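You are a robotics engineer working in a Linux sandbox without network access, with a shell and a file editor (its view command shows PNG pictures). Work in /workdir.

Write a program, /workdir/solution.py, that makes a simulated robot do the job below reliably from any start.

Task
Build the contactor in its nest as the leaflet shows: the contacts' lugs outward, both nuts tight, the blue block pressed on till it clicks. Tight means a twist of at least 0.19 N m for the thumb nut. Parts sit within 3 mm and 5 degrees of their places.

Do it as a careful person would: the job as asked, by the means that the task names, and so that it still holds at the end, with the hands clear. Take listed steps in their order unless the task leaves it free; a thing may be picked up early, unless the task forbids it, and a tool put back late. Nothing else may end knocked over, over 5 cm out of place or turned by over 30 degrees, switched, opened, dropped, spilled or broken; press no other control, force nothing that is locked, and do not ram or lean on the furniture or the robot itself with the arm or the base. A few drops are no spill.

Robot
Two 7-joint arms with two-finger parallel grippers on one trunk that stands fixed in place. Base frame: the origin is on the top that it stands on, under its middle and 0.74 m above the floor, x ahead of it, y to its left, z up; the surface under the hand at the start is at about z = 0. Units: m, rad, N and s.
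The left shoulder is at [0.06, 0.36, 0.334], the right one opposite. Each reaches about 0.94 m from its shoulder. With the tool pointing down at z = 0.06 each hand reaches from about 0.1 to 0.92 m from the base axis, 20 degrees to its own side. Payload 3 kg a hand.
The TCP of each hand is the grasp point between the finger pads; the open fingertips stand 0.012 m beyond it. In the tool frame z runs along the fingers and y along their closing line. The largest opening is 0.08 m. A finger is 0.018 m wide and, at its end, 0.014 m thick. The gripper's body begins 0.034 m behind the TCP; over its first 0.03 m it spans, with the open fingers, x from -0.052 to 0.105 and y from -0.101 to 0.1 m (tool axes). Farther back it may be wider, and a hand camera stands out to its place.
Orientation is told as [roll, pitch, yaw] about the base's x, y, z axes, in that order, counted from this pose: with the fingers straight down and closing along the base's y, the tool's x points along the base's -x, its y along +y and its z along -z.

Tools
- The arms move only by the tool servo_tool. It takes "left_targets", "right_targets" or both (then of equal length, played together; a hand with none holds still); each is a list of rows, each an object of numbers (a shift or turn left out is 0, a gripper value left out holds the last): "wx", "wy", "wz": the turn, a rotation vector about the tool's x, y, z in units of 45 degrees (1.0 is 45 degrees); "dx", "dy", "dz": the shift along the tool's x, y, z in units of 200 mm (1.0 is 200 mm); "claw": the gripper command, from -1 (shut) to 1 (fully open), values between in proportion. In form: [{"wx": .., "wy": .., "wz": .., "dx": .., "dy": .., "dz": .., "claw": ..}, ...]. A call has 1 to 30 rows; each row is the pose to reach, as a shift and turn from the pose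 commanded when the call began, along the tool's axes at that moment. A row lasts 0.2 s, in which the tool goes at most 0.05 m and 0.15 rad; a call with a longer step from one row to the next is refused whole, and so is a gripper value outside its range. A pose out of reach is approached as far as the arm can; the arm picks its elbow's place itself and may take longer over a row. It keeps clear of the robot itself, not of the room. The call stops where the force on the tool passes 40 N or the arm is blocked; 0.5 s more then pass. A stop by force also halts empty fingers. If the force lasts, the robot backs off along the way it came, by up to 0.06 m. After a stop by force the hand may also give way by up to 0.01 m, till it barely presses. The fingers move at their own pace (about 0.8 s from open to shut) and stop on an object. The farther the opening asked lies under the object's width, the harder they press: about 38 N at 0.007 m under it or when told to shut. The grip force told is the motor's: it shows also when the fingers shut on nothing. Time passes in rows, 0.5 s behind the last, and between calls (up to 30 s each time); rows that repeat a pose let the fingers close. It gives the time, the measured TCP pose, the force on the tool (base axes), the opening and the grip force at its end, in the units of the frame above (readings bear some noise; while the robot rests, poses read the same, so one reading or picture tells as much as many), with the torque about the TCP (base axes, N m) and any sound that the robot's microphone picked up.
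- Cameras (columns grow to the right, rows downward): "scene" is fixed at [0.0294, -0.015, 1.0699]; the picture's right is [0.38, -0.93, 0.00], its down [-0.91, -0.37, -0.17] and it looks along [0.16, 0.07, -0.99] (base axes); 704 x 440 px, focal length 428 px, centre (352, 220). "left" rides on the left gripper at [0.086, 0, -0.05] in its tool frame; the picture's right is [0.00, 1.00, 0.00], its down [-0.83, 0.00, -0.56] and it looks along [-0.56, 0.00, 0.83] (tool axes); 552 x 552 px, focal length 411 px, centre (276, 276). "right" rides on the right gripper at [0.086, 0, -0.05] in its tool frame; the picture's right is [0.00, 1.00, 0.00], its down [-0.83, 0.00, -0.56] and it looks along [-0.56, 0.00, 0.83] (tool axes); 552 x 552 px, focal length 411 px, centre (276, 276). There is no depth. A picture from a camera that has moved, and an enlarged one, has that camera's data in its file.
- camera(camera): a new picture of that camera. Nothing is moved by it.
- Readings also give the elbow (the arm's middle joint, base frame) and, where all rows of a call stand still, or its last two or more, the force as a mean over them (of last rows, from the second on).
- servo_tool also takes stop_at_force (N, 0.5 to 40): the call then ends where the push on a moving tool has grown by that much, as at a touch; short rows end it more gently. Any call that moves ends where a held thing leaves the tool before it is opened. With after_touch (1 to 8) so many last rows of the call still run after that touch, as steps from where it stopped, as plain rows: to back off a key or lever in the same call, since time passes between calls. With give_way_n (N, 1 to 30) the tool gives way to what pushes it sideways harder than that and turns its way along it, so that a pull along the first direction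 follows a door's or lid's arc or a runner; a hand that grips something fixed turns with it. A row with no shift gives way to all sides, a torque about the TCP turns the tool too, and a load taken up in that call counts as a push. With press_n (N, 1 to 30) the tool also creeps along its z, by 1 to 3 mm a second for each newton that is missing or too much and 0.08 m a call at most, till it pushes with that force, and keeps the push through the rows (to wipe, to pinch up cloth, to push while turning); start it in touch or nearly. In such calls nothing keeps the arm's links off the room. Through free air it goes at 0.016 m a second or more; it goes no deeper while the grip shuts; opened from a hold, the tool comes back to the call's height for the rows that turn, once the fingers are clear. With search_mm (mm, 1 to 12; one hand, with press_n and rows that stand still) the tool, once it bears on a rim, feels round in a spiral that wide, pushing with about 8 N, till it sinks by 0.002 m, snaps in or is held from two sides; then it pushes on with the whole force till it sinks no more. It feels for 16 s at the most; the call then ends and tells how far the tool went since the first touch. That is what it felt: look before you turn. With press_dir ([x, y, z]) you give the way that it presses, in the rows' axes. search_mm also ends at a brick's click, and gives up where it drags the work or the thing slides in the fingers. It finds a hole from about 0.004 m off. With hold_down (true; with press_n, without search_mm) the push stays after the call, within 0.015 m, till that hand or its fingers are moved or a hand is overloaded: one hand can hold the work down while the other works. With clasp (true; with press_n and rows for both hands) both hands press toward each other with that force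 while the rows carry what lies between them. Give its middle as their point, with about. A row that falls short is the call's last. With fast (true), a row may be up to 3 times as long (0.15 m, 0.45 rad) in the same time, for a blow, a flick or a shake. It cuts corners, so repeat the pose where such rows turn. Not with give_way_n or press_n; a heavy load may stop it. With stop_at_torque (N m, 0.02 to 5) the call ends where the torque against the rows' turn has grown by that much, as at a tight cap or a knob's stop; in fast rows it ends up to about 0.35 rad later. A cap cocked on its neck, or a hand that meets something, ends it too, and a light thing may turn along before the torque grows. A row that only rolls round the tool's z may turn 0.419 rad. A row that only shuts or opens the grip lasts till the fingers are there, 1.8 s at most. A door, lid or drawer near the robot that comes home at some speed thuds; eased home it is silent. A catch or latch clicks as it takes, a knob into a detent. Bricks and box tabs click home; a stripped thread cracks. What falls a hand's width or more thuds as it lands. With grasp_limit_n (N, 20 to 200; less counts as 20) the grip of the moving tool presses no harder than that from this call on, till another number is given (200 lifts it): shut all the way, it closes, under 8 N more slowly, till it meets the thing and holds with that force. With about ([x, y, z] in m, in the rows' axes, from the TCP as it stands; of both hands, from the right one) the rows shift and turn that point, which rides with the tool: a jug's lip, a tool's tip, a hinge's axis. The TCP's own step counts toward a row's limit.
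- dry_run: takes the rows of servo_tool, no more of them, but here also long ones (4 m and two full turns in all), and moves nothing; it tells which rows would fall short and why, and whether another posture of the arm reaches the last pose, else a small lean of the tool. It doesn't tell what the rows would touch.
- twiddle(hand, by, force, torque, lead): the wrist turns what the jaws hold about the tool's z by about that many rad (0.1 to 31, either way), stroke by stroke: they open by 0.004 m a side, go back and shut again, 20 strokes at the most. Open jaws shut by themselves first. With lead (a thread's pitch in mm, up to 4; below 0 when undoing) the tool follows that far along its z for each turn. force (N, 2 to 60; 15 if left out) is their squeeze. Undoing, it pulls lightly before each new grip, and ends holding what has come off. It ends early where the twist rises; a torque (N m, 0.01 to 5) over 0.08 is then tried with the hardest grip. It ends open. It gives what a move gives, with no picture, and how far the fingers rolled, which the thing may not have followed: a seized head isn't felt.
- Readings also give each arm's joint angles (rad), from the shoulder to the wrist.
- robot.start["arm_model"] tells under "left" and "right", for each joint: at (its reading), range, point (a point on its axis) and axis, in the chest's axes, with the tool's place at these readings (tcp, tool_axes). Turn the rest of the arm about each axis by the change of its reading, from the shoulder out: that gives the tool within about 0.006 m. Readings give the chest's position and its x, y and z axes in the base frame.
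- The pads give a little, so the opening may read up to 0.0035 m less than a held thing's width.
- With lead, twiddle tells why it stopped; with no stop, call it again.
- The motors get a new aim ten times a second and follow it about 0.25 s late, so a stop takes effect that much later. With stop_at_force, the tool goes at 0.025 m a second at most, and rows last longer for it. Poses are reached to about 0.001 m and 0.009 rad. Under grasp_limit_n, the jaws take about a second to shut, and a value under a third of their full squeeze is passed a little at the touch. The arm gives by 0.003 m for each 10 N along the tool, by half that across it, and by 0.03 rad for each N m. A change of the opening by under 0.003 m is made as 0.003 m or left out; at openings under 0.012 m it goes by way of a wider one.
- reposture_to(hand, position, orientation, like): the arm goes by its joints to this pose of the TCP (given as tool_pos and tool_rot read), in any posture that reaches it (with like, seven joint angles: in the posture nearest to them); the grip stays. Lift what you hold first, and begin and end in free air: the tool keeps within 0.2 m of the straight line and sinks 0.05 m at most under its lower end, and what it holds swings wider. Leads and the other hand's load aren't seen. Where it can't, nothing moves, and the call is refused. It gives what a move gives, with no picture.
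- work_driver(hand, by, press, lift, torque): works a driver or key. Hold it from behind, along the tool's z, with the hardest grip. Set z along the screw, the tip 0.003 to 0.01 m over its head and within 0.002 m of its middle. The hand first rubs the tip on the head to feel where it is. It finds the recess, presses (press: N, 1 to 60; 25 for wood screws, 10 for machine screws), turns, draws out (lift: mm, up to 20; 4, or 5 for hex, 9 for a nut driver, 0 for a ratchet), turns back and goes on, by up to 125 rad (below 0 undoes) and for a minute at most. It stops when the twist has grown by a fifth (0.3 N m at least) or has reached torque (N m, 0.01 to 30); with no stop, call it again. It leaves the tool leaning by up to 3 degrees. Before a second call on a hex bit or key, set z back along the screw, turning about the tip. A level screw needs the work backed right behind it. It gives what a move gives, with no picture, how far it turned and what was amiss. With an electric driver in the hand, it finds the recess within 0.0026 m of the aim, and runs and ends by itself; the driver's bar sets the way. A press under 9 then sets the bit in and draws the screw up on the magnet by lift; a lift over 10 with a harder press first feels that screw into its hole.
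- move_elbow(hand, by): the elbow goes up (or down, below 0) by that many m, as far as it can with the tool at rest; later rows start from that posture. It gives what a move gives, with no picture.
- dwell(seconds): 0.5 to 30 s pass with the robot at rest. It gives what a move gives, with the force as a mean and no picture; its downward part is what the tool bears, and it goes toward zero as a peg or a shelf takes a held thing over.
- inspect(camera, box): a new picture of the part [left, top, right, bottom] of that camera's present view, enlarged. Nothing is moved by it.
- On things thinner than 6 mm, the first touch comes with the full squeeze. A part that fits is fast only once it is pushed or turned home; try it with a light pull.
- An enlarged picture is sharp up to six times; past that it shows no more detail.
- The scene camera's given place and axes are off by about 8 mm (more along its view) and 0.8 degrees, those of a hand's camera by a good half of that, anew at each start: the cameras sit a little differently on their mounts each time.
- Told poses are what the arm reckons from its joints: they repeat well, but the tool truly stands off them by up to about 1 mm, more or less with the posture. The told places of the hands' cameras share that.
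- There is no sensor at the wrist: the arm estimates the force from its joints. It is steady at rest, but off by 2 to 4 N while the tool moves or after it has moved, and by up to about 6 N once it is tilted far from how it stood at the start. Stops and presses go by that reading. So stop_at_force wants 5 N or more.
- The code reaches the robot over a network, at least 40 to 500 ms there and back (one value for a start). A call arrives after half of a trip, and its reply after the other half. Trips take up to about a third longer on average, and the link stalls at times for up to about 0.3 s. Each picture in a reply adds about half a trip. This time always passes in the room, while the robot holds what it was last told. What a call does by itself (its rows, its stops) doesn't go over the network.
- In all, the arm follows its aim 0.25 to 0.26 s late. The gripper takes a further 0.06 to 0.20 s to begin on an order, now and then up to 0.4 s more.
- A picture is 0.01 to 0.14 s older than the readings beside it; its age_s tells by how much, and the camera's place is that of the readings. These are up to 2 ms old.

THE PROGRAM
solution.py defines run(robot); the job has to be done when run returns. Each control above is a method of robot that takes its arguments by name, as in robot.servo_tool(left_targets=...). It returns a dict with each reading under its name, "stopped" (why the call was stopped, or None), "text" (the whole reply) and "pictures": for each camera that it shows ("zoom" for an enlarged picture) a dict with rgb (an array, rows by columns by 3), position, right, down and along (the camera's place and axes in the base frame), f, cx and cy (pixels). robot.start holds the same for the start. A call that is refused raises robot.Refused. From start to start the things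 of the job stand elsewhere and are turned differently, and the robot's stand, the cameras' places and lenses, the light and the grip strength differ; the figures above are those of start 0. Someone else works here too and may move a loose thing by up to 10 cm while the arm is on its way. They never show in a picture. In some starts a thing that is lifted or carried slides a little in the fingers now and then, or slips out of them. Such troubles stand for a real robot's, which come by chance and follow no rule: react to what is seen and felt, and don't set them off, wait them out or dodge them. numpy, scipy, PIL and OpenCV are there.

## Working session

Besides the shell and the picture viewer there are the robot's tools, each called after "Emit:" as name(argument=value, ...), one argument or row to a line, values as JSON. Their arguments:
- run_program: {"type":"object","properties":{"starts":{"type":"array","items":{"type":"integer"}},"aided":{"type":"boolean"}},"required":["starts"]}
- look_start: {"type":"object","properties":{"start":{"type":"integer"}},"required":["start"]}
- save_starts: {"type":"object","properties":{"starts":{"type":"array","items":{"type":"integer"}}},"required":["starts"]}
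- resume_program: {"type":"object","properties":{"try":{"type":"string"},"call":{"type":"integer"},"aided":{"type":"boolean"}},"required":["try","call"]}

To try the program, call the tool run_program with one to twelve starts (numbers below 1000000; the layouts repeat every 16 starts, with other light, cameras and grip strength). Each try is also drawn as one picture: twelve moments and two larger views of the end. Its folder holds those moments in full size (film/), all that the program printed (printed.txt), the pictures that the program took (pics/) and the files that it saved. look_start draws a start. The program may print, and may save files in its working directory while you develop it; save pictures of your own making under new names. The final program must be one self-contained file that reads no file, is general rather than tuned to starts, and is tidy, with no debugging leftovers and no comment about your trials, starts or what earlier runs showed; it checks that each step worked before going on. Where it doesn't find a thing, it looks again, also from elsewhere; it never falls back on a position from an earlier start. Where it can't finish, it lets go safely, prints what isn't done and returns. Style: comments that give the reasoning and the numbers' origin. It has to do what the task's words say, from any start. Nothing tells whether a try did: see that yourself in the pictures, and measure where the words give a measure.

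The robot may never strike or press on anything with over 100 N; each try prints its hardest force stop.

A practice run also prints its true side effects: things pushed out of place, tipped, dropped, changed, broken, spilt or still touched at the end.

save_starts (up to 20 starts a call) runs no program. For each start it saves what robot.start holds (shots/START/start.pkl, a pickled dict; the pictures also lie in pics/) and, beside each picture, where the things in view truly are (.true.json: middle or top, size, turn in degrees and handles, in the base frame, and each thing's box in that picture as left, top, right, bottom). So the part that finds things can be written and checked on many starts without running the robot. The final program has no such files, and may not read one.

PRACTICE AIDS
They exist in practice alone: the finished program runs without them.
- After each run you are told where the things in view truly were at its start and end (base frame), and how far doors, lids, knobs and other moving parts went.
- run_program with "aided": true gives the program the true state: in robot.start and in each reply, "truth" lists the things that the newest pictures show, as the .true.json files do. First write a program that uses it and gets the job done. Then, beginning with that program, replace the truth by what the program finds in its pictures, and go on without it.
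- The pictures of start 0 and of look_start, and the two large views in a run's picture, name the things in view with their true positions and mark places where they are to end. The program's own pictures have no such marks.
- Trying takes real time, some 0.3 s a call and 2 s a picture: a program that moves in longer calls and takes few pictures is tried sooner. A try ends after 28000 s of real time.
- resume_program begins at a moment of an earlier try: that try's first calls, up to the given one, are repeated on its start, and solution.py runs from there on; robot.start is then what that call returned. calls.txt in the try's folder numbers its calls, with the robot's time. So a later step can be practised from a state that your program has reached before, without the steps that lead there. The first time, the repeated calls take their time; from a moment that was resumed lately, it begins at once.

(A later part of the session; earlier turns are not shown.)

View /workdir/runs/072_start161/film.png

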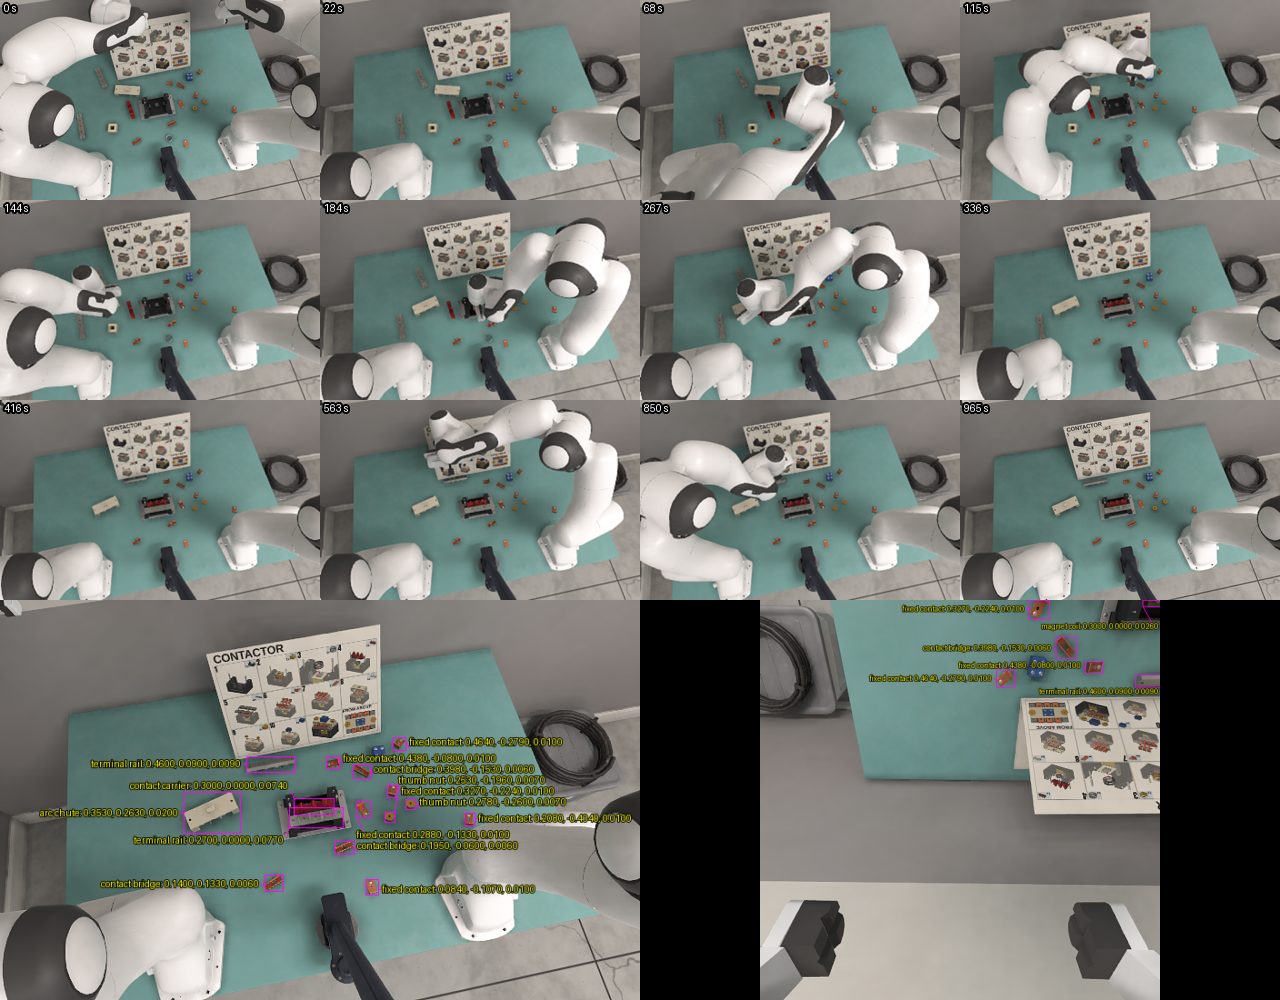

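```bash
cd /workdir && wc -l src/* && cat src/80_bench.py
```

```text
   130 src/10_geometry.py
   231 src/20_models.py
    50 src/25_shapes.py
   248 src/30_vision.py
   340 src/40_finding.py
   264 src/50_arm.py
   107 src/60_room.py
   239 src/70_plan.py
   320 src/80_bench.py
   635 src/90_job.py
  2564 total
# --------------------------------------------------- knowing what is where

DOWN = -34.28 * DEG         # the lean at which a hand's camera looks straight down
# Where the camera goes to survey the mat: x, y and height.  The first four cover it;
# the rest see past the arms' feet, the post and the frame, and out to the arms' reach.
STATIONS = [(0.28, 0.45, 0.55), (0.28, 0.15, 0.55), (0.28, -0.15, 0.55), (0.28, -0.45, 0.55),
            (0.16, -0.1, 0.42), (0.45, -0.15, 0.5), (0.45, -0.6, 0.5), (0.16, -0.65, 0.5),
            (0.16, 0.1, 0.42), (0.45, 0.15, 0.5), (0.45, 0.6, 0.5), (0.16, 0.65, 0.5)]
CLOSER = [(x, y, 0.33) for y in span(4, 0.15) for x in (0.2, 0.42)]      # for what those have not shown


def viewpoint(point, yaw, distance, lean=0.0):
    """The hand's pose from which its camera looks at a point."""
    axes = turn(z=yaw) @ turn(y=lean)
    return pose(point - axes @ (CAMERA[:3, 3] + distance * CAMERA[:3, 2]), axes)


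def round_about(point, yaw, distance):
    """Viewpoints of a point, beginning with those that are nearest to this heading and distance."""
    return (viewpoint(point, yaw + roll, distance + more, lean)
            for roll in (0, 0.7, -0.7, 1.5, -1.5) for more in (0, 0.07) for lean in (-15 * DEG, DOWN))


class Bench:
    """What stands where, and the ways of the arms among it."""

    def __init__(self, robot):
        self.robot = robot
        self.arms = [Arm(robot, hand) for hand in ("left", "right")]
        self.frame = self.nest = self.leaflet = None
        self.plinth = Thing("plinth", np.eye(4))
        self.loose, self.placed = [], []
        self.fallen = set()     # the kinds of which a part may lie another way up
        self.vanished = {}      # by kind, where a part was last seen before it went missing

    @property
    def assembly(self):
        return [self.frame, self.nest, *self.placed] if self.frame else []

    @property
    def fixed(self):
        return [*self.assembly, self.plinth] + ([self.leaflet] if self.leaflet else [])

    def relief(self):
        return Relief(self.fixed + self.loose)

    def besides(self, part):
        return self.fixed + [other for other in self.loose if other is not part]

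    def crowded(self, part):
        """Whether another thing stands within 4 mm of a part."""
        return Relief(self.besides(part)).under(carry(part.T, part.shape.points), 4).max() > 0

    def at_frame(self, point):
        return norm(point[:2] - self.frame.T[:2, 3]) < 0.1

    def wanted(self):
        """How many of each kind have still to be built in."""
        return Counter({step.kind: len(step.seats) for step in STEPS}) - Counter(part.kind for part in self.placed)

    def missing(self):
        return self.wanted() - Counter(part.kind for part in self.loose)

    def go(self, arm, goal, opening=None, load=None, relief=None):
        """Takes the hand to goal by a clear way, if there is one that the arm can follow; says whether it got there."""
        way = (relief or self.relief()).route(arm, arm.aim, goal, load)
        if way is None or not arm.can(thinned(way), opening):
            return False
        try:
            arm.move(way, opening)
        except OutOfReach:
            return False
        arm.aim = arm.told()        # the robot rounds each aim, and that would add up
        return True

    def travel(self, arm, goal, **options):
        """Goes there once the other arm is out of the way."""
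        self.clear_for(arm)
        return self.go(arm, goal, **options)

    def look_from(self, arm, poses):
        """A view from the first of these poses that the hand has reach and ample room for, or None."""
        relief = self.relief()
        for T in poses:
            roomy = arm.strain([T])[0] < 1 and relief.tightness(arm, T, WIDE) == 0
            if roomy and self.travel(arm, T, opening=WIDE, relief=relief):
                return arm.look()
        return None

    def ways_up(self, arm, load):
        """Ways up that keep off the things: the straight one, then with the hand first righted, turned or shifted."""
        relief, place, starts = self.relief(), pose(arm.aim[:3, 3]), []
        yield [raised(arm.aim, ALOFT - arm.aim[2, 3])]
        for move, axes in itertools.product(lattice((0, 60, -60), (0, 60, -60), 10, 0, 0, (0, 35, -35)),
                                            (turn(z=yaw_of(arm.aim)), arm.aim[:3, :3])):
            start = place @ move @ pose(axes=axes)
            if all(relief.tightness(arm, T, arm.opening) is not None and (load is None or relief.clears(T, load))
                   for T in between(arm.aim, start, 4 * MM, 0.03)):
                starts.append(start)
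                yield [start, raised(start, ALOFT - start[2, 3])]
        yield from ([start, raised(start, 0.04)] for start in starts)       # part of the way is better than none

    def park(self, arm, load=None):
        """Takes an arm home.  If the robot itself bars the usual way, the hand is worked upward, try by try."""
        if not arm.parked:
            attempt(self.go, arm, arm.home, None, load)
            for _ in range(6):
                way = arm.aim[2, 3] < ALOFT - 0.01 and first(filter(arm.can, self.ways_up(arm, load)))
                if not way:
                    break
                attempt(arm.move, way)
            arm.unwind()

    def clear_for(self, arm):
        for other in self.arms:
            if other is not arm:
                self.park(other)

    def survey(self, stations):
        for x, y, height in stations:
            arm, T = self.arms[int(y < 0)], viewpoint((x, y, 0), np.pi, height, DOWN)
            if self.travel(arm, flat(min(0.0, arm.off_wall(T[None])[0])) @ T, opening=WIDE):
                yield arm.look_closely()

    def take_stock(self):
        """Finds the bench's edge, the frame and the leaflet, gauges the cameras on the frame, and finds the parts."""
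        for arm in self.arms:
            arm.unwind()
        edge = max(far_edge(arm.look()) for arm in self.arms)
        for arm in self.arms:
            arm.bound = edge
        views, stands = [], []
        for view in self.survey(STATIONS):
            views.append(view)
            stands += find(view, ["stand"], [])
            if len(views) >= 4:
                self.leaflet = find_leaflet(views) or self.leaflet
                if self.leaflet and any(rating > 0.45 for rating, _ in stands):
                    break
        else:
            raise Trouble("the frame or the leaflet is not to be seen")
        T = max(stands, key=rating_of)[1].T
        self.frame, self.nest = Thing("frame", T), Thing("nest", T)
        for arm in reversed(self.arms):
            self.gauge(arm)
        for view in views:
            view.T = view.told @ view.arm.mount
        self.leaflet = find_leaflet(views) or self.leaflet
        fit(views, {self.leaflet: spread(4, 4, 0, 0, 0, 1.5)}, reaches=(8, 6, 4, 3))
        self.merge(found for view in views for found in find(view, self.wanted(), self.fixed))
        self.search(self.wanted(), STATIONS[4:])

    def gauge(self, arm):
        """Measures how the camera truly sits on the hand, from views of the frame from all round."""
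        middle = carry(self.frame.T, (0, 0, 0.04))
        outward = np.r_[unit(middle[:2] - arm.shoulder[:2]), 0]
        inward = np.arctan2(-outward[1], -outward[0])

        def look(roll, distance):
            yaw = inward + arm.side * roll * DEG
            return self.look_from(arm, (viewpoint(middle + shift * outward, yaw, distance + more)
                                        for shift in (0, 0.05, 0.1) for more in (0, 0.06)))

        for rolls in ((80, 10, -70, -150), (-120, -40, 40, 100)):
            views = list(filter(None, map(look, rolls, (0.33, 0.26, 0.33, 0.26))))
            stand = Thing("stand", self.frame.T)
            mount, sureness = calibrated(views, stand)
            if sureness > 0.45:
                break
        else:
            raise Trouble(f"the {arm.hand} camera could not be gauged on the frame")
        arm.mount = arm.mount @ mount
        self.frame.T = self.nest.T = stand.T
        fit(views, {self.frame: spread(0.7, 0.7, 0, 0, 0, 0.7), self.nest: spread(0.7, 0.7, 0, 0, 0, 0.7)})

    def merge(self, finds):
        """Adds the best rated finds to the loose parts; a second find in the same place is the same part."""
        for rating, part in sorted(finds, key=rating_of, reverse=True):
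            near = any(other.shape.near(carry(inv(other.T), part.middle()), 6 * MM) for other in self.loose)
            if not near and (rating > 0.6 or rating > 0.45 and part.kind in self.missing()):
                self.loose.append(part)

    def note(self, view, held=()):
        """Brings the loose parts up to date with a picture: forgets those that are gone, adds those that have come.

        Gives those that it shows to be still there.
        """
        around, sure, gone, doubted = [*self.fixed, *held], [], [], []
        # A steel face may mirror the mat, so it neither fills its own silhouette nor shows that it hides another.
        signs = evidence(view, around) * (1 - silhouette(view, held))
        for part in list(self.loose):
            scale = MM * view.scale(part.T[:3, 3])      # under a pixel to the millimetre, a part is not judged
            if part.propped() or scale < 1 or not view.inside(view.project(part.corners())).all():
                continue
            trial = Thing(part.kind, part.T)
            sureness = settle(view, trial, [*self.besides(part), *held], 5)
            filled, _, colour = likeness(view, trial, signs)
            fitting = colour > 0.5 and sureness > 0.4
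            if fitting and filled > 0.75:
                sure.append(part)
                if scale > 1.2:     # a coarser picture would not better its pose
                    part.T = trial.T
            elif np.mean(signs[silhouette(view, [part]) > 0] == 0) < 0.15:      # not merely hidden
                self.loose.remove(part)
                gone.append(part)
                if likeness(view, part, signs)[0] > (-0.4 if fitting else 0.2):
                    doubted.append(part)
        self.merge(find(view, self.wanted(), around + self.loose, self.fallen))
        # Where something still stands and nothing better was found, the old part is kept.
        self.merge((0.5, part) for part in doubted)
        self.vanished.update({part.kind: part.middle() for part in gone if part.kind in self.missing()})
        return sure

    def reconsider(self, view, part):
        """Judges anew, from close by, which way up a part lies."""
        for rating, thing in find(view, [part.kind], self.besides(part), self.fallen):
            change = inv(part.T) @ thing.T
            turned = min(norm(untwist(change @ twin)[3:]) for twin in symmetries(part.kind)) > 15 * DEG
            if rating > 0.6 and turned and part.shape.near(carry(change, part.shape.middle), 6 * MM):
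                part.T = thing.T

    def search(self, kinds, stations):
        """Looks over the mat till no part of these kinds is missing; says whether that came about."""
        looks = self.survey(stations)
        while set(kinds) & set(self.missing()):
            view = next(looks, None)
            if view is None:
                return False
            self.note(view)
        return True

    def nooks(self, near):
        """Where a falling part may have been caught, nearest first: at the loose parts, round the frame and on it."""
        points = [np.r_[point[:2], 0.015] for point in (near, *(part.middle() for part in self.loose))]
        points += list(carry(self.frame.T, [(0, 0, 0.05), (0, 0, 0.097), *((0.08 * s, 0, 0.015) for s in BOTH),
                                            *((0, 0.06 * s, 0.015) for s in BOTH)]))
        chosen = []
        for point in sorted(points, key=lambda point: norm(point - near)):
            if all(norm(point - other) > 0.045 for other in chosen):
                chosen.append(point)
        return chosen

    def close_views(self, point):
        """Views of a point from three sides; none if neither hand gets at least two."""
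        for arm in sorted(self.arms, key=lambda arm: -arm.side * point[1]):
            inward = np.arctan2(*(arm.shoulder - point)[1::-1])
            views = list(filter(None, (self.look_from(arm, round_about(point, inward + arm.side * roll * DEG, 0.2))
                                       for roll in (35, -45, -125))))
            if len(views) > 1:
                return views
        return []

    def hunt(self, kind, points):
        """Looks closely round these points for a part that may lie on or against others; says whether it found one."""
        for point in points:
            views = self.close_views(point)
            if self.at_frame(point):
                for view in views:
                    self.register(view)
            known = [thing for thing in self.fixed + self.loose if norm(thing.middle() - point) < 0.25]
            sureness, part = find_propped(views, kind, point, known)
            if sureness > 0.45:
                if not part.propped():
                    part.T = flat(*part.stance()[:2, 3], 0, yaw_of(part.stance())) @ rests(kind)[part.rest()].T
                self.loose.append(part)
                return True
        return False

    def find_again(self, kind, near):
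        """Looks for a part that has got lost: where it was last, then all over the mat and in every nook."""
        self.fallen.add(kind)
        before, nooks, overhead = list(self.loose), self.nooks(near), (max(near[0], 0.16), near[1], 0.35)
        for arm in self.arms:
            if not arm.parked:      # from far enough to show the neighbours too, which may have been moved
                self.note(self.look_from(arm, round_about(nooks[0], yaw_of(arm.aim), 0.24)) or arm.look())
        for stations, points in (([overhead], nooks[:2]), (STATIONS, nooks[2:]), (CLOSER, [])):
            if self.search([kind], stations) or self.hunt(kind, points):
                break
        for part in [part for part in self.loose if part.kind == kind and part not in before and not part.propped()]:
            if self.crowded(part):      # from above, a part that leans on its neighbour may seem to lie flat
                self.loose.remove(part)
                if not self.hunt(kind, [part.middle()]):
                    self.loose.append(part)

    def register(self, view, held=()):
        """Corrects a view by the assembly, so that it tells places on the frame truly; gives the assembly's support."""
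        told, riders, landmarks = view.T, [*view.fingers, *held], self.assembly
        inside, everything = [inv(told) @ thing.T for thing in riders], [*landmarks, *held]
        # The arm stands off its told pose by a few millimetres, differently in each posture.
        play = spread(1.5, 1.5, 1.5, 0.12, 0.12, 0.12)

        def place(T):
            view.T = T
            for thing, relative in zip(riders, inside):
                thing.T = T @ relative

        def aligned(T):
            place(T)
            fit([view], dict.fromkeys(landmarks), held, (2.5, 1.8, 1.2, 0.9), play)
            marks = np.concatenate([borne_out(view, thing, everything) for thing in landmarks])
            return marks.sum() / max(len(marks), 100), view.T

        sureness, T = aligned(view.arm.slack @ told)
        if sureness < 0.65:     # it may have latched on to the wrong edges: a wider search, on the plainest landmark
            place(told)
            plainest = max(landmarks, key=lambda thing: len(view.visible(thing, everything)))
            poses = plainest.T @ lattice(span(5, 1.3), span(5, 1.3), span(1, 2), 0, 0, 0)
            others = [thing for thing in everything if thing is not plainest]
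            sighting = best_fit(view, plainest, poses, play, others, 0.7)[1]
            sureness, T = max((sureness, T), aligned(plainest.T @ inv(sighting) @ told), key=rating_of)
        if sureness > 0.45:
            place(T)
            settled = {part: spread(0.3, 0.3, 0.2, 0.2, 0.2, 0.3) for part in self.placed}
            fit([view], {self.frame: None, self.nest: spread(0.3, 0.3, 0, 0, 0, 0.2), **settled}, held,
                (1.2, 0.9, 0.7, 0.5), play)
            view.arm.slack = view.T @ inv(told)
        place(view.arm.slack @ told)
        return sureness
```

```bash
cd /workdir && cat src/70_plan.py src/60_room.py
```

```text
# --------------------------------------------------------- seats and grips

# Each step of the leaflet: the part; what it is set on; how high over its seat it first meets a pin or
# wall, and how high it is clear of all near it (mm); and its seats in the frame (x, y, z in mm, and degrees).
Step = namedtuple("Step", "kind base entry clear seats")
STEPS = [
    Step("coil", "frame", 34, 48, [(0, 0, 12, 0)]),
    Step("spring", "frame", 6, 22, [(0, 0, 39.9, 0)]),
    Step("carrier", "frame", 5, 68, [(0, 0, 54.5, 0)]),
    Step("rail", "frame", 8, 34, [(0, y, 66, 0) for y in (-30, 30)]),
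    Step("contact", "rail", 12, 28, [(x, y, 75.9, yaw) for y, yaw in ((-30, 0), (30, 180)) for x in (-30, 0, 30)]),
    Step("bridge", "carrier", 11.5, 26, [(x, 0, 82.9, 0) for x in (-30, 0, 30)]),
    Step("chute", "frame", 44, 58, [(0, 0, 75.9, 0)]),
    Step("nut", "frame", 12, 26, [(x, 0, 107.8, 0) for x in (-58, 58)]),
    Step("block", "chute", 7, 24, [(0, 0, 107.8, 0)]),
]
STEP_OF = {step.kind: step for step in STEPS}
FASTENED = ("nut", "block")     # these take a twist or a push; the others sit by their weight
SNUG = ("chute", "nut")         # these have less play on the long studs than the hand's finest step

# Where a part is pinched: x and y on the part, the closing line's direction (degrees), the width
# there, and the heights of the fingertips and of the top of the pinched faces.  The first list
# leaves room for the fingers at the seat, the best first; the second is only good for fetching.
PINCHES = {
    "coil": ([(0, 0, 90, 42, 21, 28), (6, 0, 90, 42, 22, 28)], []),
    # Round parts are tried every 20 degrees; for a tight spot, also in between.
    "spring": ([(0, 0, 90, 31.6, 4, 14)], [(0, 0, 100, 31.6, 4, 14)]),
    "carrier": ([(0, 0, 90, 17.8, 16, 28)],
                [(0, 0, 0, 73.8, 16, 28), (30, 0, 90, 17.8, 16, 28), (30, 0, 0, 5, 31.5, 38)]),
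    # Across its width a finger would land on the carrier, so a rail goes by its outer studs.
    "rail": ([(0, 0, 0, 65, 15.5, 21)], [(x, 0, 90, 25.9, 3, 10) for x in (0, 30, 55)] + [(30, 0, 0, 5, 16, 21)]),
    # The lug is the only grip that leaves room for the neighbours; the tips stay over the stud.
    "contact": ([(0, -16.5, 90, 2.9, 12, 19)], [(0, -14, 0, 20.8, 2.5, 19)]),
    "bridge": ([(0, 0, 90, 45.8, 5, 11), (0, 0, 0, 15.8, 5.5, 11), (0, 13, 0, 15.8, 5.5, 11)], []),
    "chute": ([(0, 0, 90, 49.9, 22, 32)], [(55, 0, 90, 49.9, 15, 32), (0, 0, 0, 22, 34, 39)]),
    "nut": ([(0, 0, 90, 24.4, 6, 14)], [(0, 0, 100, 24.4, 6, 14)]),
    "block": ([(0, 0, 90, 32, 12, 26), (0, 0, 0, 39.8, 12, 26)], []),
}
# Leans of the hand about its closing line; below 0 the camera goes up.  Steep ones reach in by an arm's foot.
LEANS = (0, -15, 15, -30, 27, -40, -48, -55, -60)
# How far a part may be let slide down its stud or post where the fingers cannot follow, in mm.
DROPS = {"coil": (0, 2), "contact": (2, 3), "bridge": (2.5, 4.5, 6.5)}

# The most that a hand can lean either way with its fingertips near the mat.  A part that is turned
# through the 80 degrees between them is well past its tipping point, and falls the rest of the way.
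TURN_OVER = {30: -50, -50: 30}

# T: the hand's pose in the part's frame.  width: 0 where the pads will turn the part as they shut.
# leaves: the part's pose over a spot as it is let go there.  rest: how it then lies.
Grip = namedtuple("Grip", "T width opening cost leaves rest")
# target: the part's pose at the end.  drop: how far over its seat it is let go; None where it goes on the mat.
Plan = namedtuple("Plan", "arm part grip target drop", defaults=(None, None))


def symmetries(kind):
    return [flat(yaw=angle * DEG) for angle in range(0, 360, PERIODS[kind] or 20)]


@lru_cache(None)
def pinching(lean, tips):
    """A leaning hand with its pads' middle (8 mm past the TCP) over the origin, and its fingertips' height (mm).

    They are as low as asked, unless that would bring the palm within 4 mm of the mat.
    """
    axes = turn(y=lean * DEG)
    corner = 12 * axes[2, 2] + 9 * abs(axes[0, 2])
    height = max(tips + corner, 4 - (PALM @ axes[2]).min() / MM)
    return pose(np.array([8 * axes[0, 2], 0, height]) * MM, axes), height - corner


def jaws_for(width):
    """Under 12 mm the jaws would go by way of a wider opening anyway."""
    return min(WIDE, max(15, width + 10))


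def pinched(hand, points, half=10, depth=-1):
    """The middle and the width of those points that lie between the pads, all in mm.

    They count within half of the pads' middle line, and from depth behind the tips.
    """
    x, y, z = carry(inv(hand), points).T / MM
    y = y[(abs(x) < half) & (z > depth - 12) & (z < (6 if depth > 0 else 34))]
    return ((y.min() + y.max()) / 2, np.ptp(y)) if len(y) else (0, 0)


@lru_cache(None)
def upright_grips(kind, fetching):
    """All grips on an upright part; for fetching the hand may also lean, about its closing line."""
    seating, others = PINCHES[kind]
    found = {}
    for rank, (x, y, line, width, tips, top) in enumerate(seating + others if fetching else seating):
        for lean in LEANS if fetching else (0,):
            hand, lowest = pinching(lean, tips)
            if lowest > top - 5:        # the pads would have too little to hold on to
                continue
            for twin, side in itertools.product(symmetries(kind), BOTH):
                T = twin @ flat(x * MM, y * MM, 0, (line + 90 * side) * DEG) @ hand
                grip = Grip(T, width, jaws_for(width), 0.6 * rank + abs(lean) / 20, np.eye(4), 0)
                found[(np.round(T, 4) + 0.0).tobytes()] = grip
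    return list(found.values())


@lru_cache(None)
def turning_grips(kind, number):
    """The grips that can turn a fallen part back."""
    rest, found = rests(kind)[number], []
    twins = symmetries(kind) if abs(rest.T[2, 2]) > 0.95 else [np.eye(4)]
    for side, (lean, after) in itertools.product(BOTH, TURN_OVER.items()):
        heading = flat(*rest.point[:2] * MM, 0, np.arctan2(*rest.axis[1::-1]) + side * 90 * DEG)
        T = inv(rest.T) @ heading @ pinching(lean, max(2.5, rest.point[2] - 8))[0]
        covered = pinched(T, SHAPES[kind].points, 8, 1)[1] > rest.width - 3     # by more than the pads' very edge
        if covered and (after - lean) * (heading[:3, 1] @ rest.axis) < 0:
            hand = heading @ pinching(after, 2.5)[0]
            leaves = grounded(kind, (hand @ inv(T))[:3, :3])
            leaves = raised(leaves, max(0.0, (hand - leaves @ T)[2, 3]))
            found += [Grip(twin @ T, rest.width, jaws_for(rest.width), 0, leaves @ inv(twin), rest.back)
                      for twin in twins]
    return found


def closing_lines(kind, axes):
    """Level directions in which jaws can shut on a part that is turned like this.

    Gives each one's heading, and the turn that squares the part up between the pads.
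    """
    ring = [turn(z=angle * DEG)[0] for angle in range(0, 360, 90 if PERIODS[kind] else 10)]
    # The jaws may shut somewhat askew; less so on a long part, whose far end then swings round.
    skews, found = span(1, (20 if norm(SHAPES[kind].high - SHAPES[kind].low) < 0.07 else 11) * DEG), []
    for line, skew in itertools.product(np.array([*ring, (0, 0, 1), (0, 0, -1)]) @ axes.T, skews):
        heading = np.arctan2(line[1], line[0]) + skew
        # Of three square axes, one is always within 36 degrees of level.
        if abs(line[2]) < 0.6:
            found.append((heading, np.cross(line, turn(z=heading)[:, 0])))
    return {round(heading / DEG / 10) % 36: (heading, squaring)
            for heading, squaring in sorted(found, key=lambda pair: -norm(pair[1]))}.values()


@lru_cache(None)
def rough_grips(kind, number, attitude):
    """Grips that fetch a part as it is turned (a rotation vector), worked out from its shape."""
    shape, lying, found = SHAPES[kind], grounded(kind, turn(*attitude)), {}
    points, middle = carry(lying, np.vstack([shape.points, *shape.hulls])), carry(lying, shape.middle)
    for heading, squaring in closing_lines(kind, lying[:3, :3]):
        square, skewed = ((points - middle) @ turn(*share * squaring).T + middle for share in (1, -0.5))
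        base = flat(yaw=heading - 90 * DEG)
        length = np.ptp(points @ base[:3, 0])
        heights = [2.5, *np.arange(5, points[:, 2].max() / MM - 4, 5)]
        for lean, tips, x in itertools.product(LEANS, heights, span(5, length / 10)):
            hand = base @ flat(x) @ pinching(lean, tips)[0]
            width, (centre, room) = pinched(hand, square)[1], pinched(hand, points)
            # The part would be squeezed out if its widest place were not well on the pads,
            # or if it could also get narrower by turning the wrong way.
            if (2.5 < width < pinched(hand, square, 5, 4)[1] + 0.4 and room < WIDE - 6
                    and pinched(hand, skewed)[1] - room > 0.25 * (room - width) - 0.1):
                T = inv(lying) @ hand @ flat(y=centre * MM)
                cost = 6 + abs(lean) / 20 + abs(x) / 0.015 + norm(squaring) / (10 * DEG) + tips / 20 + (tips < 5)
                found[T.tobytes()] = Grip(T, width * (norm(squaring) < 5 * DEG), jaws_for(room), cost, lying, number)
    return list(found.values())


def grips(part, fetching=True):
    """The usual grips on a part.  Only an upright one can go straight to its seat."""
    if part.askew() or part.rest() and not fetching:
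        return []
    return turning_grips(part.kind, part.rest()) if part.rest() else upright_grips(part.kind, fetching)


def all_grips(part):
    attitude = untwist(flat(yaw=-yaw_of(part.stance())) @ part.T)[3:]
    return grips(part) + rough_grips(part.kind, part.rest(), tuple(np.round(attitude, 2)))


def strain_cost(strain):
    """Near the limit it rises steeply, as a dry run is then likely to fail."""
    return 1.5 * strain ** 4 + 80 * max(0.0, strain - 0.93)


def picks(relief, arm, T, choice):
    """The grips that an arm has reach and room for on a part at T, each with its cost."""
    if not choice:
        return
    hands = np.array([T @ grip.T for grip in choice])
    strains = np.maximum(arm.strain(hands), arm.strain(raised(hands, 0.045)))
    for grip, hand, strain in zip(choice, hands, strains):
        tightness = relief.tightness(arm, hand, grip.opening) if strain <= UTMOST else None
        if tightness is not None:
            yield grip.cost + tightness + strain_cost(strain), grip


def seatings(relief, arm, kind, grip, seat):
    """The ways to set a part that is held by this grip on a seat, each with its cost, pose and drop."""
    for twin in symmetries(kind):
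        hand = seat @ twin @ grip.T
        strain = arm.strain([hand, raised(hand, 0.08)]).max()
        if strain > 1:
            continue
        strain += 0.08 * (kind == "nut")    # twisting swings the hand all round, and wants room to spare
        for drop in DROPS.get(kind, (0,)):
            tightness = relief.tightness(arm, raised(hand, drop * MM), release(grip))
            if tightness is not None:
                yield tightness + 0.5 * drop + strain_cost(strain), seat @ twin, drop * MM
                break


def release(grip):
    """The opening that frees a part: 3 mm a side, so as to keep off its neighbours."""
    return min(grip.opening, max(13, (grip.width or WIDE) + 6))


def direct_plans(relief, arm, part, seats):
    """Plans that take a part straight to one of these seats, each with its cost."""
    for cost, grip in picks(relief, arm, part.T, grips(part, False)):
        for seat in seats:
            for more, target, drop in seatings(relief, arm, part.kind, grip, seat):
                spin = abs(wrap(yaw_of(target) - yaw_of(part.T)))
                yield cost + more + 0.2 * spin, Plan(arm, part, grip, target, drop)


def cheapest(rated, count=None):
    return [plan for _, plan in sorted(rated, key=rating_of)[:count]]


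def free_spots(relief, kind, near, shunned):
    """Poses on bare mat between the arms' feet, where the mat is sure to be: roomy and near ones first.

    shunned lists places to keep away from, each with its distance.
    """
    x, y = np.meshgrid(np.arange(0.12, 0.5, 0.02), np.arange(-0.32, 0.33, 0.02))
    spots = np.c_[x.ravel(), y.ravel()]
    for place, distance in shunned:
        spots = spots[norm(spots - place[:2], axis=1) > distance]
    cells = np.round((spots - relief.ORIGIN) / MM).astype(int)
    room = cv2.distanceTransform(np.uint8(relief.grown[0] == 0), cv2.DIST_L2, 3)[cells[:, 1], cells[:, 0]] * MM
    shape = SHAPES[kind]
    order = np.argsort(0.1 * norm(spots - near[:2], axis=1) - np.minimum(room, 0.05 + shape.high[0]))
    poses = (flat(*spots[i], 0, angle * DEG) for i in order[:120:4] for angle in range(0, 360, 30))
    return [T for T in poses if relief.under(carry(T, shape.points[::4]), 12).max() == 0]


# ------------------------------------------------------ room for the hands

@lru_cache(None)
def finger_skin(opening):
    return skin(finger_model(opening), 3)


def tracks(start, goal, foot):
    """Lines over the mat from start to goal: straight, in arcs round the arm's foot, and bowed away from the post."""
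    bow = np.sin(np.pi * SHARES)
    straight = start + SHARES * (goal - start)
    ends = np.array([(norm(end - foot), np.arctan2(*(end - foot)[::-1])) for end in (start, goal)])
    radius, angle = np.hsplit(ends[0] + SHARES * (ends[1] - ends[0]), 2)
    yield straight
    for size in (0.05, 0.1, 0.15, 0.22):
        yield foot + (radius + size * bow) * np.c_[np.cos(angle), np.sin(angle)]
        yield straight + size * bow * unit((0.35, 0) - (start + goal) / 2)


class Relief:
    """The height of all that stands on the mat, on a grid of 1 mm.

    What clears it at some pose also clears it all the way straight up from there.
    """
    ORIGIN, SIZE = np.array([-0.25, -0.9]), np.array([1150, 1800])
    # Side margins in mm for the fingers and for the rest of the hand: ample, fair, and the least.
    MARGINS = ((3, 12), (2, 7), (1, 4))

    def __init__(self, things):
        layers = []
        for thing in things:
            for hull in thing.shape.hulls:
                low, high = carry(thing.T, hull).reshape(2, -1, 3)
                steps = 30 if thing.kind == "leaflet" else 1
                for i in range(steps):
                    layers.append(np.vstack([low + (high - low) * k / steps for k in (i, i + 1)]))
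        heights = np.zeros(self.SIZE[::-1], np.float32)
        for layer in sorted(layers, key=lambda layer: layer[:, 2].max()):
            fill(heights, [(layer[:, :2] - self.ORIGIN) / MM], float(layer[:, 2].max()))
        self.grown = {0: heights}

    def under(self, points, margin=0):
        if margin not in self.grown:
            kernel = disc(margin) if margin < 10 else np.ones((2 * margin - 3,) * 2, np.uint8)
            self.grown[margin] = cv2.dilate(self.grown[0], kernel)
        cells = np.clip(np.round((points[..., :2] - self.ORIGIN) / MM).astype(int), 0, self.SIZE - 1)
        return self.grown[margin][cells[..., 1], cells[..., 0]]

    def gap(self, points, margin):
        return (points[..., 2] - self.under(points, margin)).min()

    def clears(self, T, load):
        """Whether a held part, given as points in the hand's frame, keeps off the things."""
        return self.gap(carry(T, load), 4) > 0

    def tightness(self, arm, T, opening):
        """0 where the hand has ample room, 2 where it has the least that will do, None where it has not."""
        fingers, palm = carry(T, finger_skin(round(opening))), carry(T, PALM)
        if self.gap(arm.undersides(T[None]), 45) < 0 or arm.off_wall(T[None])[0] < 0:
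            return None
        level = None
        for i, (near, far) in reversed(list(enumerate(self.MARGINS))):
            if self.gap(fingers, near) < 0.5 * MM or self.gap(palm, far) < 0.7 * far * MM:
                break
            level = i
        return level

    def route(self, arm, start, goal, load=None):
        """Waypoints from start to goal: up, across as low as is safe, and down.  None where there is no way.

        load is points of a held part, in the hand's frame.
        """
        hand = np.vstack([finger_skin(WIDE)[::5], finger_skin(0)[::5], PALM[::3]] + ([] if load is None else [load]))
        before, after = (Rotation.from_matrix(T[:3, :3]).as_euler("ZYX") for T in (start, goal))
        spin, lean = wrap(after[0] - before[0]), after[1:] - before[1:]
        strained = [(0.06, None)]       # where no way is easy, the least strained one is left to a dry run
        for track, sweep in itertools.product(tracks(start[:2, 3], goal[:2, 3], arm.shoulder[:2]),
                                              (spin, spin - np.copysign(2 * np.pi, spin))):
            length = norm(np.diff(track, axis=0), axis=1).max() * len(track)
            count = int(max(length / 0.044, abs(sweep) / 0.125, norm(lean) / 0.06)) + 2
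            shares = np.linspace(0, 1, count)[:, None]
            turns = Rotation.from_euler("ZYX", before + shares * np.r_[sweep, lean]).as_matrix()
            places = np.transpose([np.interp(shares[:, 0], SHARES[:, 0], values) for values in track.T])
            across = [pose((*place, 0), axes) for place, axes in zip(places, turns)]
            # The arm cuts corners by some 15 mm at full speed.
            safe = max(20 * MM - self.gap(np.array([carry(T, hand) for T in across]), 22),
                       10 * MM - self.gap(arm.undersides(np.array(across)), 45))
            heights = np.maximum(safe, start[2, 3] + shares[:, 0] * (goal[2, 3] - start[2, 3]))
            across = [raised(T, z) for T, z in zip(across, heights)]
            way = [across[0], *across, across[-1], goal]
            # Where an end of the way is strained, or near a pillar, the rest of it may be as much so.
            poses = np.array([start, *way])
            strains, rooms, walls = arm.strain(poses), off_pillars(poses, hand), arm.off_wall(poses)
            excess = strains.max() - max(0.93, *(strains[[0, -1]] + 0.025))
            clear = rooms.min() >= min(0.005, *(rooms[[0, -1]] - 0.005)) and walls.min() >= min(0, walls[0]) - 0.005
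            if safe < 0.5 and clear:
                if excess <= 0:
                    return way
                strained.append((excess, way))
        return min(strained, key=rating_of)[1]


def thinned(way):
    """Enough of a route's waypoints for a dry run."""
    return way[1:-2:max(1, (len(way) + 2) // 6)] + way[-2:]
```

```bash
cd /workdir && sed -n 1,330p src/90_job.py
```

```text
# ---------------------------------------------------------------- planning

def hover(plan):
    """Where the hand waits over a part: the fingertips some 50 mm up, over any loose part."""
    hand = plan.part.T @ plan.grip.T
    return raised(hand, max(0.065, plan.part.top() + 0.025) - hand[2, 3])


def offer(plan):
    """Where the hand first holds a part over its target; on the mat, higher than any loose part (39 mm)."""
    return raised(plan.target @ plan.grip.T, (45 if plan.drop is None else STEP_OF[plan.part.kind].clear) * MM)


def set_downs(relief, plan, spots):
    """The plan, completed with each of these spots that it has room for; each with its cost and the spot's number."""
    yaw = yaw_of(plan.part.T @ plan.grip.T)
    for number, spot in enumerate(spots):
        target = spot @ plan.grip.leaves
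        for cost, _ in picks(relief, plan.arm, target, [plan.grip]):
            spin = abs(wrap(yaw_of(target @ plan.grip.T) - yaw))
            yield cost + 0.3 * spin, number, plan._replace(target=target, drop=None)


def cargo(kind, inside):
    """Points of a held part, in the hand's frame."""
    return carry(inside, SHAPES[kind].points[::6])


class Planner(Bench):
    """Chooses which arm takes which part, how, and where to."""

    def __init__(self, robot):
        super().__init__(robot)
        self.failures = Counter()       # grips that went wrong, so that others are tried next
        self.shunned = []               # spots that turned out not to be bare, or hard to take a part from

    def open_seats(self, step):
        seats = [self.frame.T @ flat(x * MM, y * MM, z * MM, yaw * DEG) for x, y, z, yaw in step.seats]
        taken = [part.seat[:3, 3] for part in self.placed if part.kind == step.kind]
        return [seat for seat in seats if all(norm(seat[:3, 3] - place) > 0.01 for place in taken)]

    def relief_for(self, step, others=()):
        """The bench as it will be when a step begins."""
        earlier = STEPS[:STEPS.index(step)]
        built = [Thing(before.kind, seat) for before in earlier for seat in self.open_seats(before)]
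        return Relief([*self.fixed, *built, *others])

    def handicap(self, arm, grip):
        """Changing arms costs a little; a grip that has failed, more."""
        return 0.7 * arm.parked + 1.5 * self.failures[arm, grip.T.tobytes()]

    def reaches(self, arm, part, grip, relief):
        """Tries a grip on a part in a dry run."""
        self.clear_for(arm)
        there = relief.route(arm, arm.aim, hover(Plan(arm, part, grip)))
        return there and arm.can([*thinned(there), part.T @ grip.T], grip.opening)

    def workable(self, plan, relief):
        """Tries the whole of a plan in a dry run."""
        arm, grip = plan.arm, plan.grip
        self.clear_for(arm)
        there = relief.route(arm, arm.aim, hover(plan))
        over = there and relief.route(arm, hover(plan), offer(plan), cargo(plan.part.kind, inv(grip.T)))
        if not over:
            return False
        poses = [*thinned(there), plan.part.T @ grip.T, hover(plan), *thinned(over), plan.target @ grip.T]
        return arm.can(poses, grip.opening)

    def choose(self, rated, relief, count=30):
        """The cheapest plan that its arm can carry out."""
        plans = cheapest(((cost + self.handicap(plan.arm, plan.grip), plan) for cost, plan in rated), count)
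        for arm in dict.fromkeys(plan.arm for plan in plans):
            for plan in plans:
                if plan.arm is arm and self.workable(plan, relief):
                    return plan
        return None

    def seating_plan(self, parts):
        """A plan that takes one of these parts straight to a seat."""
        relief, seats = self.relief(), self.open_seats(STEP_OF[parts[0].kind])
        rated = (pair for arm in self.arms for part in parts for pair in direct_plans(relief, arm, part, seats))
        return self.choose(rated, relief)

    def fetch_plan(self, part, choice, shunned=()):
        """A plan that sets a part down where it can be taken straight to its seat, or that turns a fallen one back."""
        step, relief = STEP_OF[part.kind], self.relief()
        rated = [(cost + self.handicap(arm, grip), (arm, grip)) for arm in self.arms
                 for cost, grip in picks(relief, arm, part.T, choice(part))]
        if not rated:
            return None
        others = [other for other in self.loose if other is not part]
        without, later, seats = Relief(self.fixed + others), self.relief_for(step, others), self.open_seats(step)
        spots = free_spots(without, part.kind, part.T[:3, 3], [*self.shunned, *shunned])

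        @lru_cache(None)
        def worth(number, rest):
            """What the next move would cost from a spot: to the seat or, if it is still not upright, another turn."""
            ahead = Thing(part.kind, spots[number] @ rests(part.kind)[rest].T)
            moves = (picks(without, arm, ahead.T, grips(ahead)) if rest else direct_plans(later, arm, ahead, seats)
                     for arm in self.arms)
            return min((cost for cost, _ in itertools.chain(*moves)), default=np.inf)

        for arm, grip in cheapest(rated, 100):
            if self.reaches(arm, part, grip, relief):
                plans = ((cost + worth(number, grip.rest), plan)
                         for cost, number, plan in set_downs(without, Plan(arm, part, grip), spots))
                plan = self.choose(itertools.islice((pair for pair in plans if pair[0] < np.inf), 30), relief, 8)
                if plan:
                    return plan
        return None

    def unblocking_plan(self, part, choice):
        """A plan that fetches away a neighbour which stands in the way of a good grip on a part."""
        alone = Relief([*self.fixed, part])
        neighbours = {other: Relief([other]) for other in self.loose
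                      if other is not part and norm(other.T[:2, 3] - part.T[:2, 3]) < 0.3}
        rated = []
        for arm in self.arms:
            for cost, grip in picks(alone, arm, part.T, choice(part)):
                blockers = [other for other, relief in neighbours.items()
                            if relief.tightness(arm, part.T @ grip.T, grip.opening) is None]
                if blockers:
                    rated.append((cost + len(blockers), (arm, grip, blockers)))
        # A leaning hand takes up to 0.25 m of room.
        fetch = lru_cache(None)(lambda other: self.fetch_plan(other, choice, [(part.T[:3, 3], 0.27)]))
        return first(fetch(other) for arm, grip, blockers in cheapest(rated, 100)
                     if self.reaches(arm, part, grip, alone) for other in blockers)

    def freeing_plan(self, parts):
        """A plan that moves one of these parts, or what is in its way; the usual grips are tried first."""
        return first(planner(part, choice) for choice in (grips, all_grips)
                     for planner in (self.fetch_plan, self.unblocking_plan) for part in parts)

    def hemmed_in(self, part):
        """Whether the growing contactor would take the room that a hand needs for this part."""
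        step = STEP_OF[part.kind]
        # Till the rails are on, it hardly outgrows the frame; and a hand takes no more room than 0.22 m.
        if STEPS.index(step) <= 3 or norm(part.T[:2, 3] - self.frame.T[:2, 3]) > 0.22:
            return False
        later = self.relief_for(step, [part])
        return not any(any(picks(later, arm, part.T, grips(part, False))) for arm in self.arms)


# ----------------------------------------------------------------- the job

# The aims, in the hand's x and y, of one try after another to seat a part.  Bores have 0.6 mm of play.
SHIFTS = np.array([(0, 0), (0, 0), (-0.9, 0), (0.9, 0), (0, -0.8), (0, 0.8)]) * MM
# The camera looks slantwise along x, and is least sure that way: a small part stands nearer to it than it seems.
NEARER = dict.fromkeys(("spring", "contact", "bridge", "nut", "block"), 0.3 * MM)


class Job(Planner):
    """Carries the plans out, checks each one, and recovers from setbacks."""

    def __init__(self, robot):
        super().__init__(robot)
        self.plan = None        # the plan being carried out
        self.inside = None      # its part's pose in the hand's frame, while it is held
        self.imprint = None     # how its edges showed when it was taken
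        self.misses = 0         # plans begun since a part was last lifted

    # -- taking and setting down

    def sight(self, view, part):
        """Brings a part's pose up to date; says whether the view showed enough to tell that, or that it is gone."""
        if part.propped():
            if self.at_frame(part.middle()):
                self.register(view, [Thing(part.kind, part.T)])
            poses = lattice(span(2, 1.5), span(2, 1.5), 0, 0, 0, 0) @ part.T
            sureness, T = best_fit(view, part, poses, spread(1, 1, 0.5, 1, 1, 1), self.besides(part), 0.75)
            part.T = T if sureness > 0.45 else part.T
            return sureness > 0.45
        sure = part in self.note(view)
        if part in self.loose and part.kind in self.fallen:
            self.reconsider(view, part)
        return sure or part not in self.loose

    def stand_over(self, plan):
        if not self.travel(plan.arm, hover(plan), opening=plan.grip.opening):
            raise Trouble(f"no clear way to the {plan.part.kind}")
        return plan.arm.look()

    def approach(self, plan):
        """Brings the open fingers round a part, after a look.  Gives False where it no longer lies as planned."""
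        arm, part, grip = plan.arm, plan.part, plan.grip
        planned = part.T

        def as_planned():
            return (part in self.loose and norm(untwist(inv(planned) @ part.T) / spread(8, 8, 8, 8, 8, 8)) < 1
                    and self.relief().tightness(arm, part.T @ grip.T, grip.opening) is not None)

        view = self.stand_over(plan)
        if not self.sight(view, part):      # a leaning hand has a long part half out of its view
            wider = self.look_from(arm, round_about(part.middle(), yaw_of(arm.aim), 0.24))
            if wider:
                self.sight(wider, part)
                view = self.stand_over(plan) if as_planned() else wider
        for last in (False, False, True):
            if not as_planned():
                return False
            hand = part.T @ grip.T
            goal = arm.eased(arm.corrected(arm.seen(view), hand), (1, 2, 3))    # the jaws have 5 mm to spare
            sideways = norm(goal[:2, 3] - arm.aim[:2, 3])
            arm.creep([raised(goal, max(0.0, part.top() + 0.018 - hand[2, 3]))])
            if sideways < 3 * MM or last:
                break
            view = arm.look()
            self.sight(view, part)
        if arm.feel(goal, 4 * MM):
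            if arm.aim[2, 3] - goal[2, 3] > 2 * MM:
                raise Trouble(f"the fingers met something over the {part.kind}")
            arm.rise(2 * MM)        # tips that bear on something would drag as they shut
        return True

    def level(self, view, part):
        """Moves a part that lies between the fingers along the line of sight, to the height that the mat seems to have.

        The camera was gauged from afar, and may seem 2 mm too high; that would put the part 3 mm too far off.
        A part's size in the picture tells its height to 0.4 mm, and the median of several tells it better.
        """
        levels, ray = view.arm.levels, part.middle() - view.T[:3, 3]

        def slid(height):
            return pose(ray / ray[2] * (height - part.stance()[2, 3])) @ part.T

        poses = np.array([slid(height * MM) for height in np.arange(-1.5, 4, 0.5)])
        sureness, part.T = best_fit(view, part, poses, part.freedom(3, 3, 1), self.assembly, 0.5, 3)
        if sureness > 0.6:
            levels.append(part.stance()[2, 3])
        part.T = slid(np.median(levels[-7:]))
        fit([view], {part: part.freedom(1.5, 0.25, 2)}, self.assembly, (0.8, 0.6, 0.4, 0.3))

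    def measure_grip(self, plan):
        """The pads have squared the part up, and it still lies where it lay: the best time to measure it."""
        view, kind = plan.arm.look(), plan.part.kind
        if plan.part.propped() and self.at_frame(plan.part.middle()):
            self.register(view, [Thing(kind, plan.part.T)])
        hand, planned = plan.arm.seen(view), plan.part.T @ plan.grip.T
        ground = flat(*hand[:2, 3], 0, yaw_of(hand))
        part = Thing(kind, ground @ inv(flat(*planned[:2, 3], 0, yaw_of(planned))) @ plan.part.T)
        poses = ground @ lattice(span(6, 1), span(2, 1), 0, 0, 0, 0) @ inv(ground) @ part.T
        sureness, part.T = best_fit(view, part, poses, part.freedom(1.5, 0.25, 2), self.assembly, 0.6)
        if sureness > 0.4:
            if tilt_of(hand) < 5 * DEG and not plan.part.propped():
                self.level(view, part)
            return inv(hand) @ part.T, imprint_of(view, part, self.assembly)
        if plan.drop is None:       # to be set down on the mat, it need not be known so well
            return inv(plan.grip.T), None
        raise Trouble(f"the {kind} is not to be seen in the fingers")

    def grasp(self, plan):
        """Shuts the fingers, measures how the part lies in them, and lifts it."""
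        arm, grip = plan.arm, plan.grip
        if arm.grip(0) or arm.opening < 1 or grip.width and abs(arm.opening - grip.width + 1) > 4:
            raise Trouble(f"the fingers closed to {arm.opening:.1f} mm on the {plan.part.kind}")
        self.inside, self.imprint = self.measure_grip(plan) if grip.width else (inv(grip.T), None)
        self.loose.remove(plan.part)
        self.misses = 0
        arm.rise(0.04, 0.015)

    def gripping(self):
        return self.inside is not None and self.plan.arm.opening > max(1.0, self.plan.grip.width - 5)

    def load(self):
        return cargo(self.plan.part.kind, self.inside) if self.gripping() else None

    def held(self, view):
        """Measures how the part lies in the fingers now; gives it as a thing in that view."""
        hand, others = view.arm.seen(view), self.assembly
        part = Thing(self.plan.part.kind, hand @ self.inside, self.imprint)
        if not self.gripping():
            raise Trouble(f"the {part.kind} has slipped out of the fingers")
        if self.imprint is not None and len(view.visible(part, others)) > 0.4 * len(view.visible(part, ())):
            if follow(view, part, others) < 0.35:
                self.imprint = None
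                raise Trouble(f"the {part.kind} has turned in the fingers")
            self.inside = inv(hand) @ part.T
        return part

    def bring(self, plan):
        if not self.travel(plan.arm, offer(plan), load=self.load()):
            raise Trouble(f"no clear way with the {plan.part.kind}")

    def let_go(self, plan):
        plan.arm.grip(release(plan.grip))
        self.inside = None
        plan.arm.rise(max(0.02, offer(plan)[2, 3] + 0.015 - plan.arm.aim[2, 3]), 0.015)

    def set_down(self, plan):
        """Sets the held part down on the mat, by touch."""
        arm, grip, relief = plan.arm, plan.grip, self.relief()
        self.bring(plan)
        view = arm.look()
        part = self.held(view)
        self.note(view, [part])
        landed = Thing(part.kind, plan.target @ inv(grip.leaves) @ rests(part.kind)[grip.rest].T)
        unknown = evidence(view, [*self.fixed, *self.loose, part])[silhouette(view, [landed]) > 0] > 0
        # A part whose pose in the fingers is not known may itself show as something unknown.
        if self.crowded(landed) or self.imprint is not None and unknown.sum() > 0.1 * unknown.size:
            self.shunned.append((landed.T[:3, 3], 0.07))
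            raise Trouble(f"the spot for the {part.kind} is not bare")
        hand = plan.target @ inv(self.inside)
        if relief.tightness(arm, hand, release(grip)) is None:      # no room to make up for a slide in the fingers
            hand = plan.target @ grip.T
        goal = arm.corrected(arm.seen(view), hand)
        if not arm.feel(raised(goal, 6 * MM), 4 * MM):
            arm.feel(raised(goal, -1.5 * MM))
        self.let_go(plan)
        self.loose.append(landed)
        self.note(arm.look())

    # -- building in

    def base_of(self, plan):
        """The part that bears the plan's seat; None where the frame does."""
        bases = [part for part in self.placed if part.kind == STEP_OF[plan.part.kind].base]
        return min(bases, key=lambda part: norm(part.T[:3, 3] - plan.target[:3, 3]), default=None)

    def seat_of(self, plan):
        base = self.base_of(plan)
        return flat(*base.T[:3, 3], yaw_of(base.T)) @ inv(base.seat) @ plan.target if base else plan.target

    def compare(self, plan):
        """Looks; gives the view, the hand's pose, and the pose that would seat its part."""
        view = plan.arm.look()
        if self.register(view, [Thing(plan.part.kind, plan.arm.seen(view) @ self.inside)]) < 0.3:
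            raise Trouble("the frame is not to be seen where it stood")
        self.held(view)
        if tilt_of(self.inside) > 10 * DEG:     # the fingers would no longer fit in beside the seat
            raise Trouble(f"the {plan.part.kind} hangs askew in the fingers")
```

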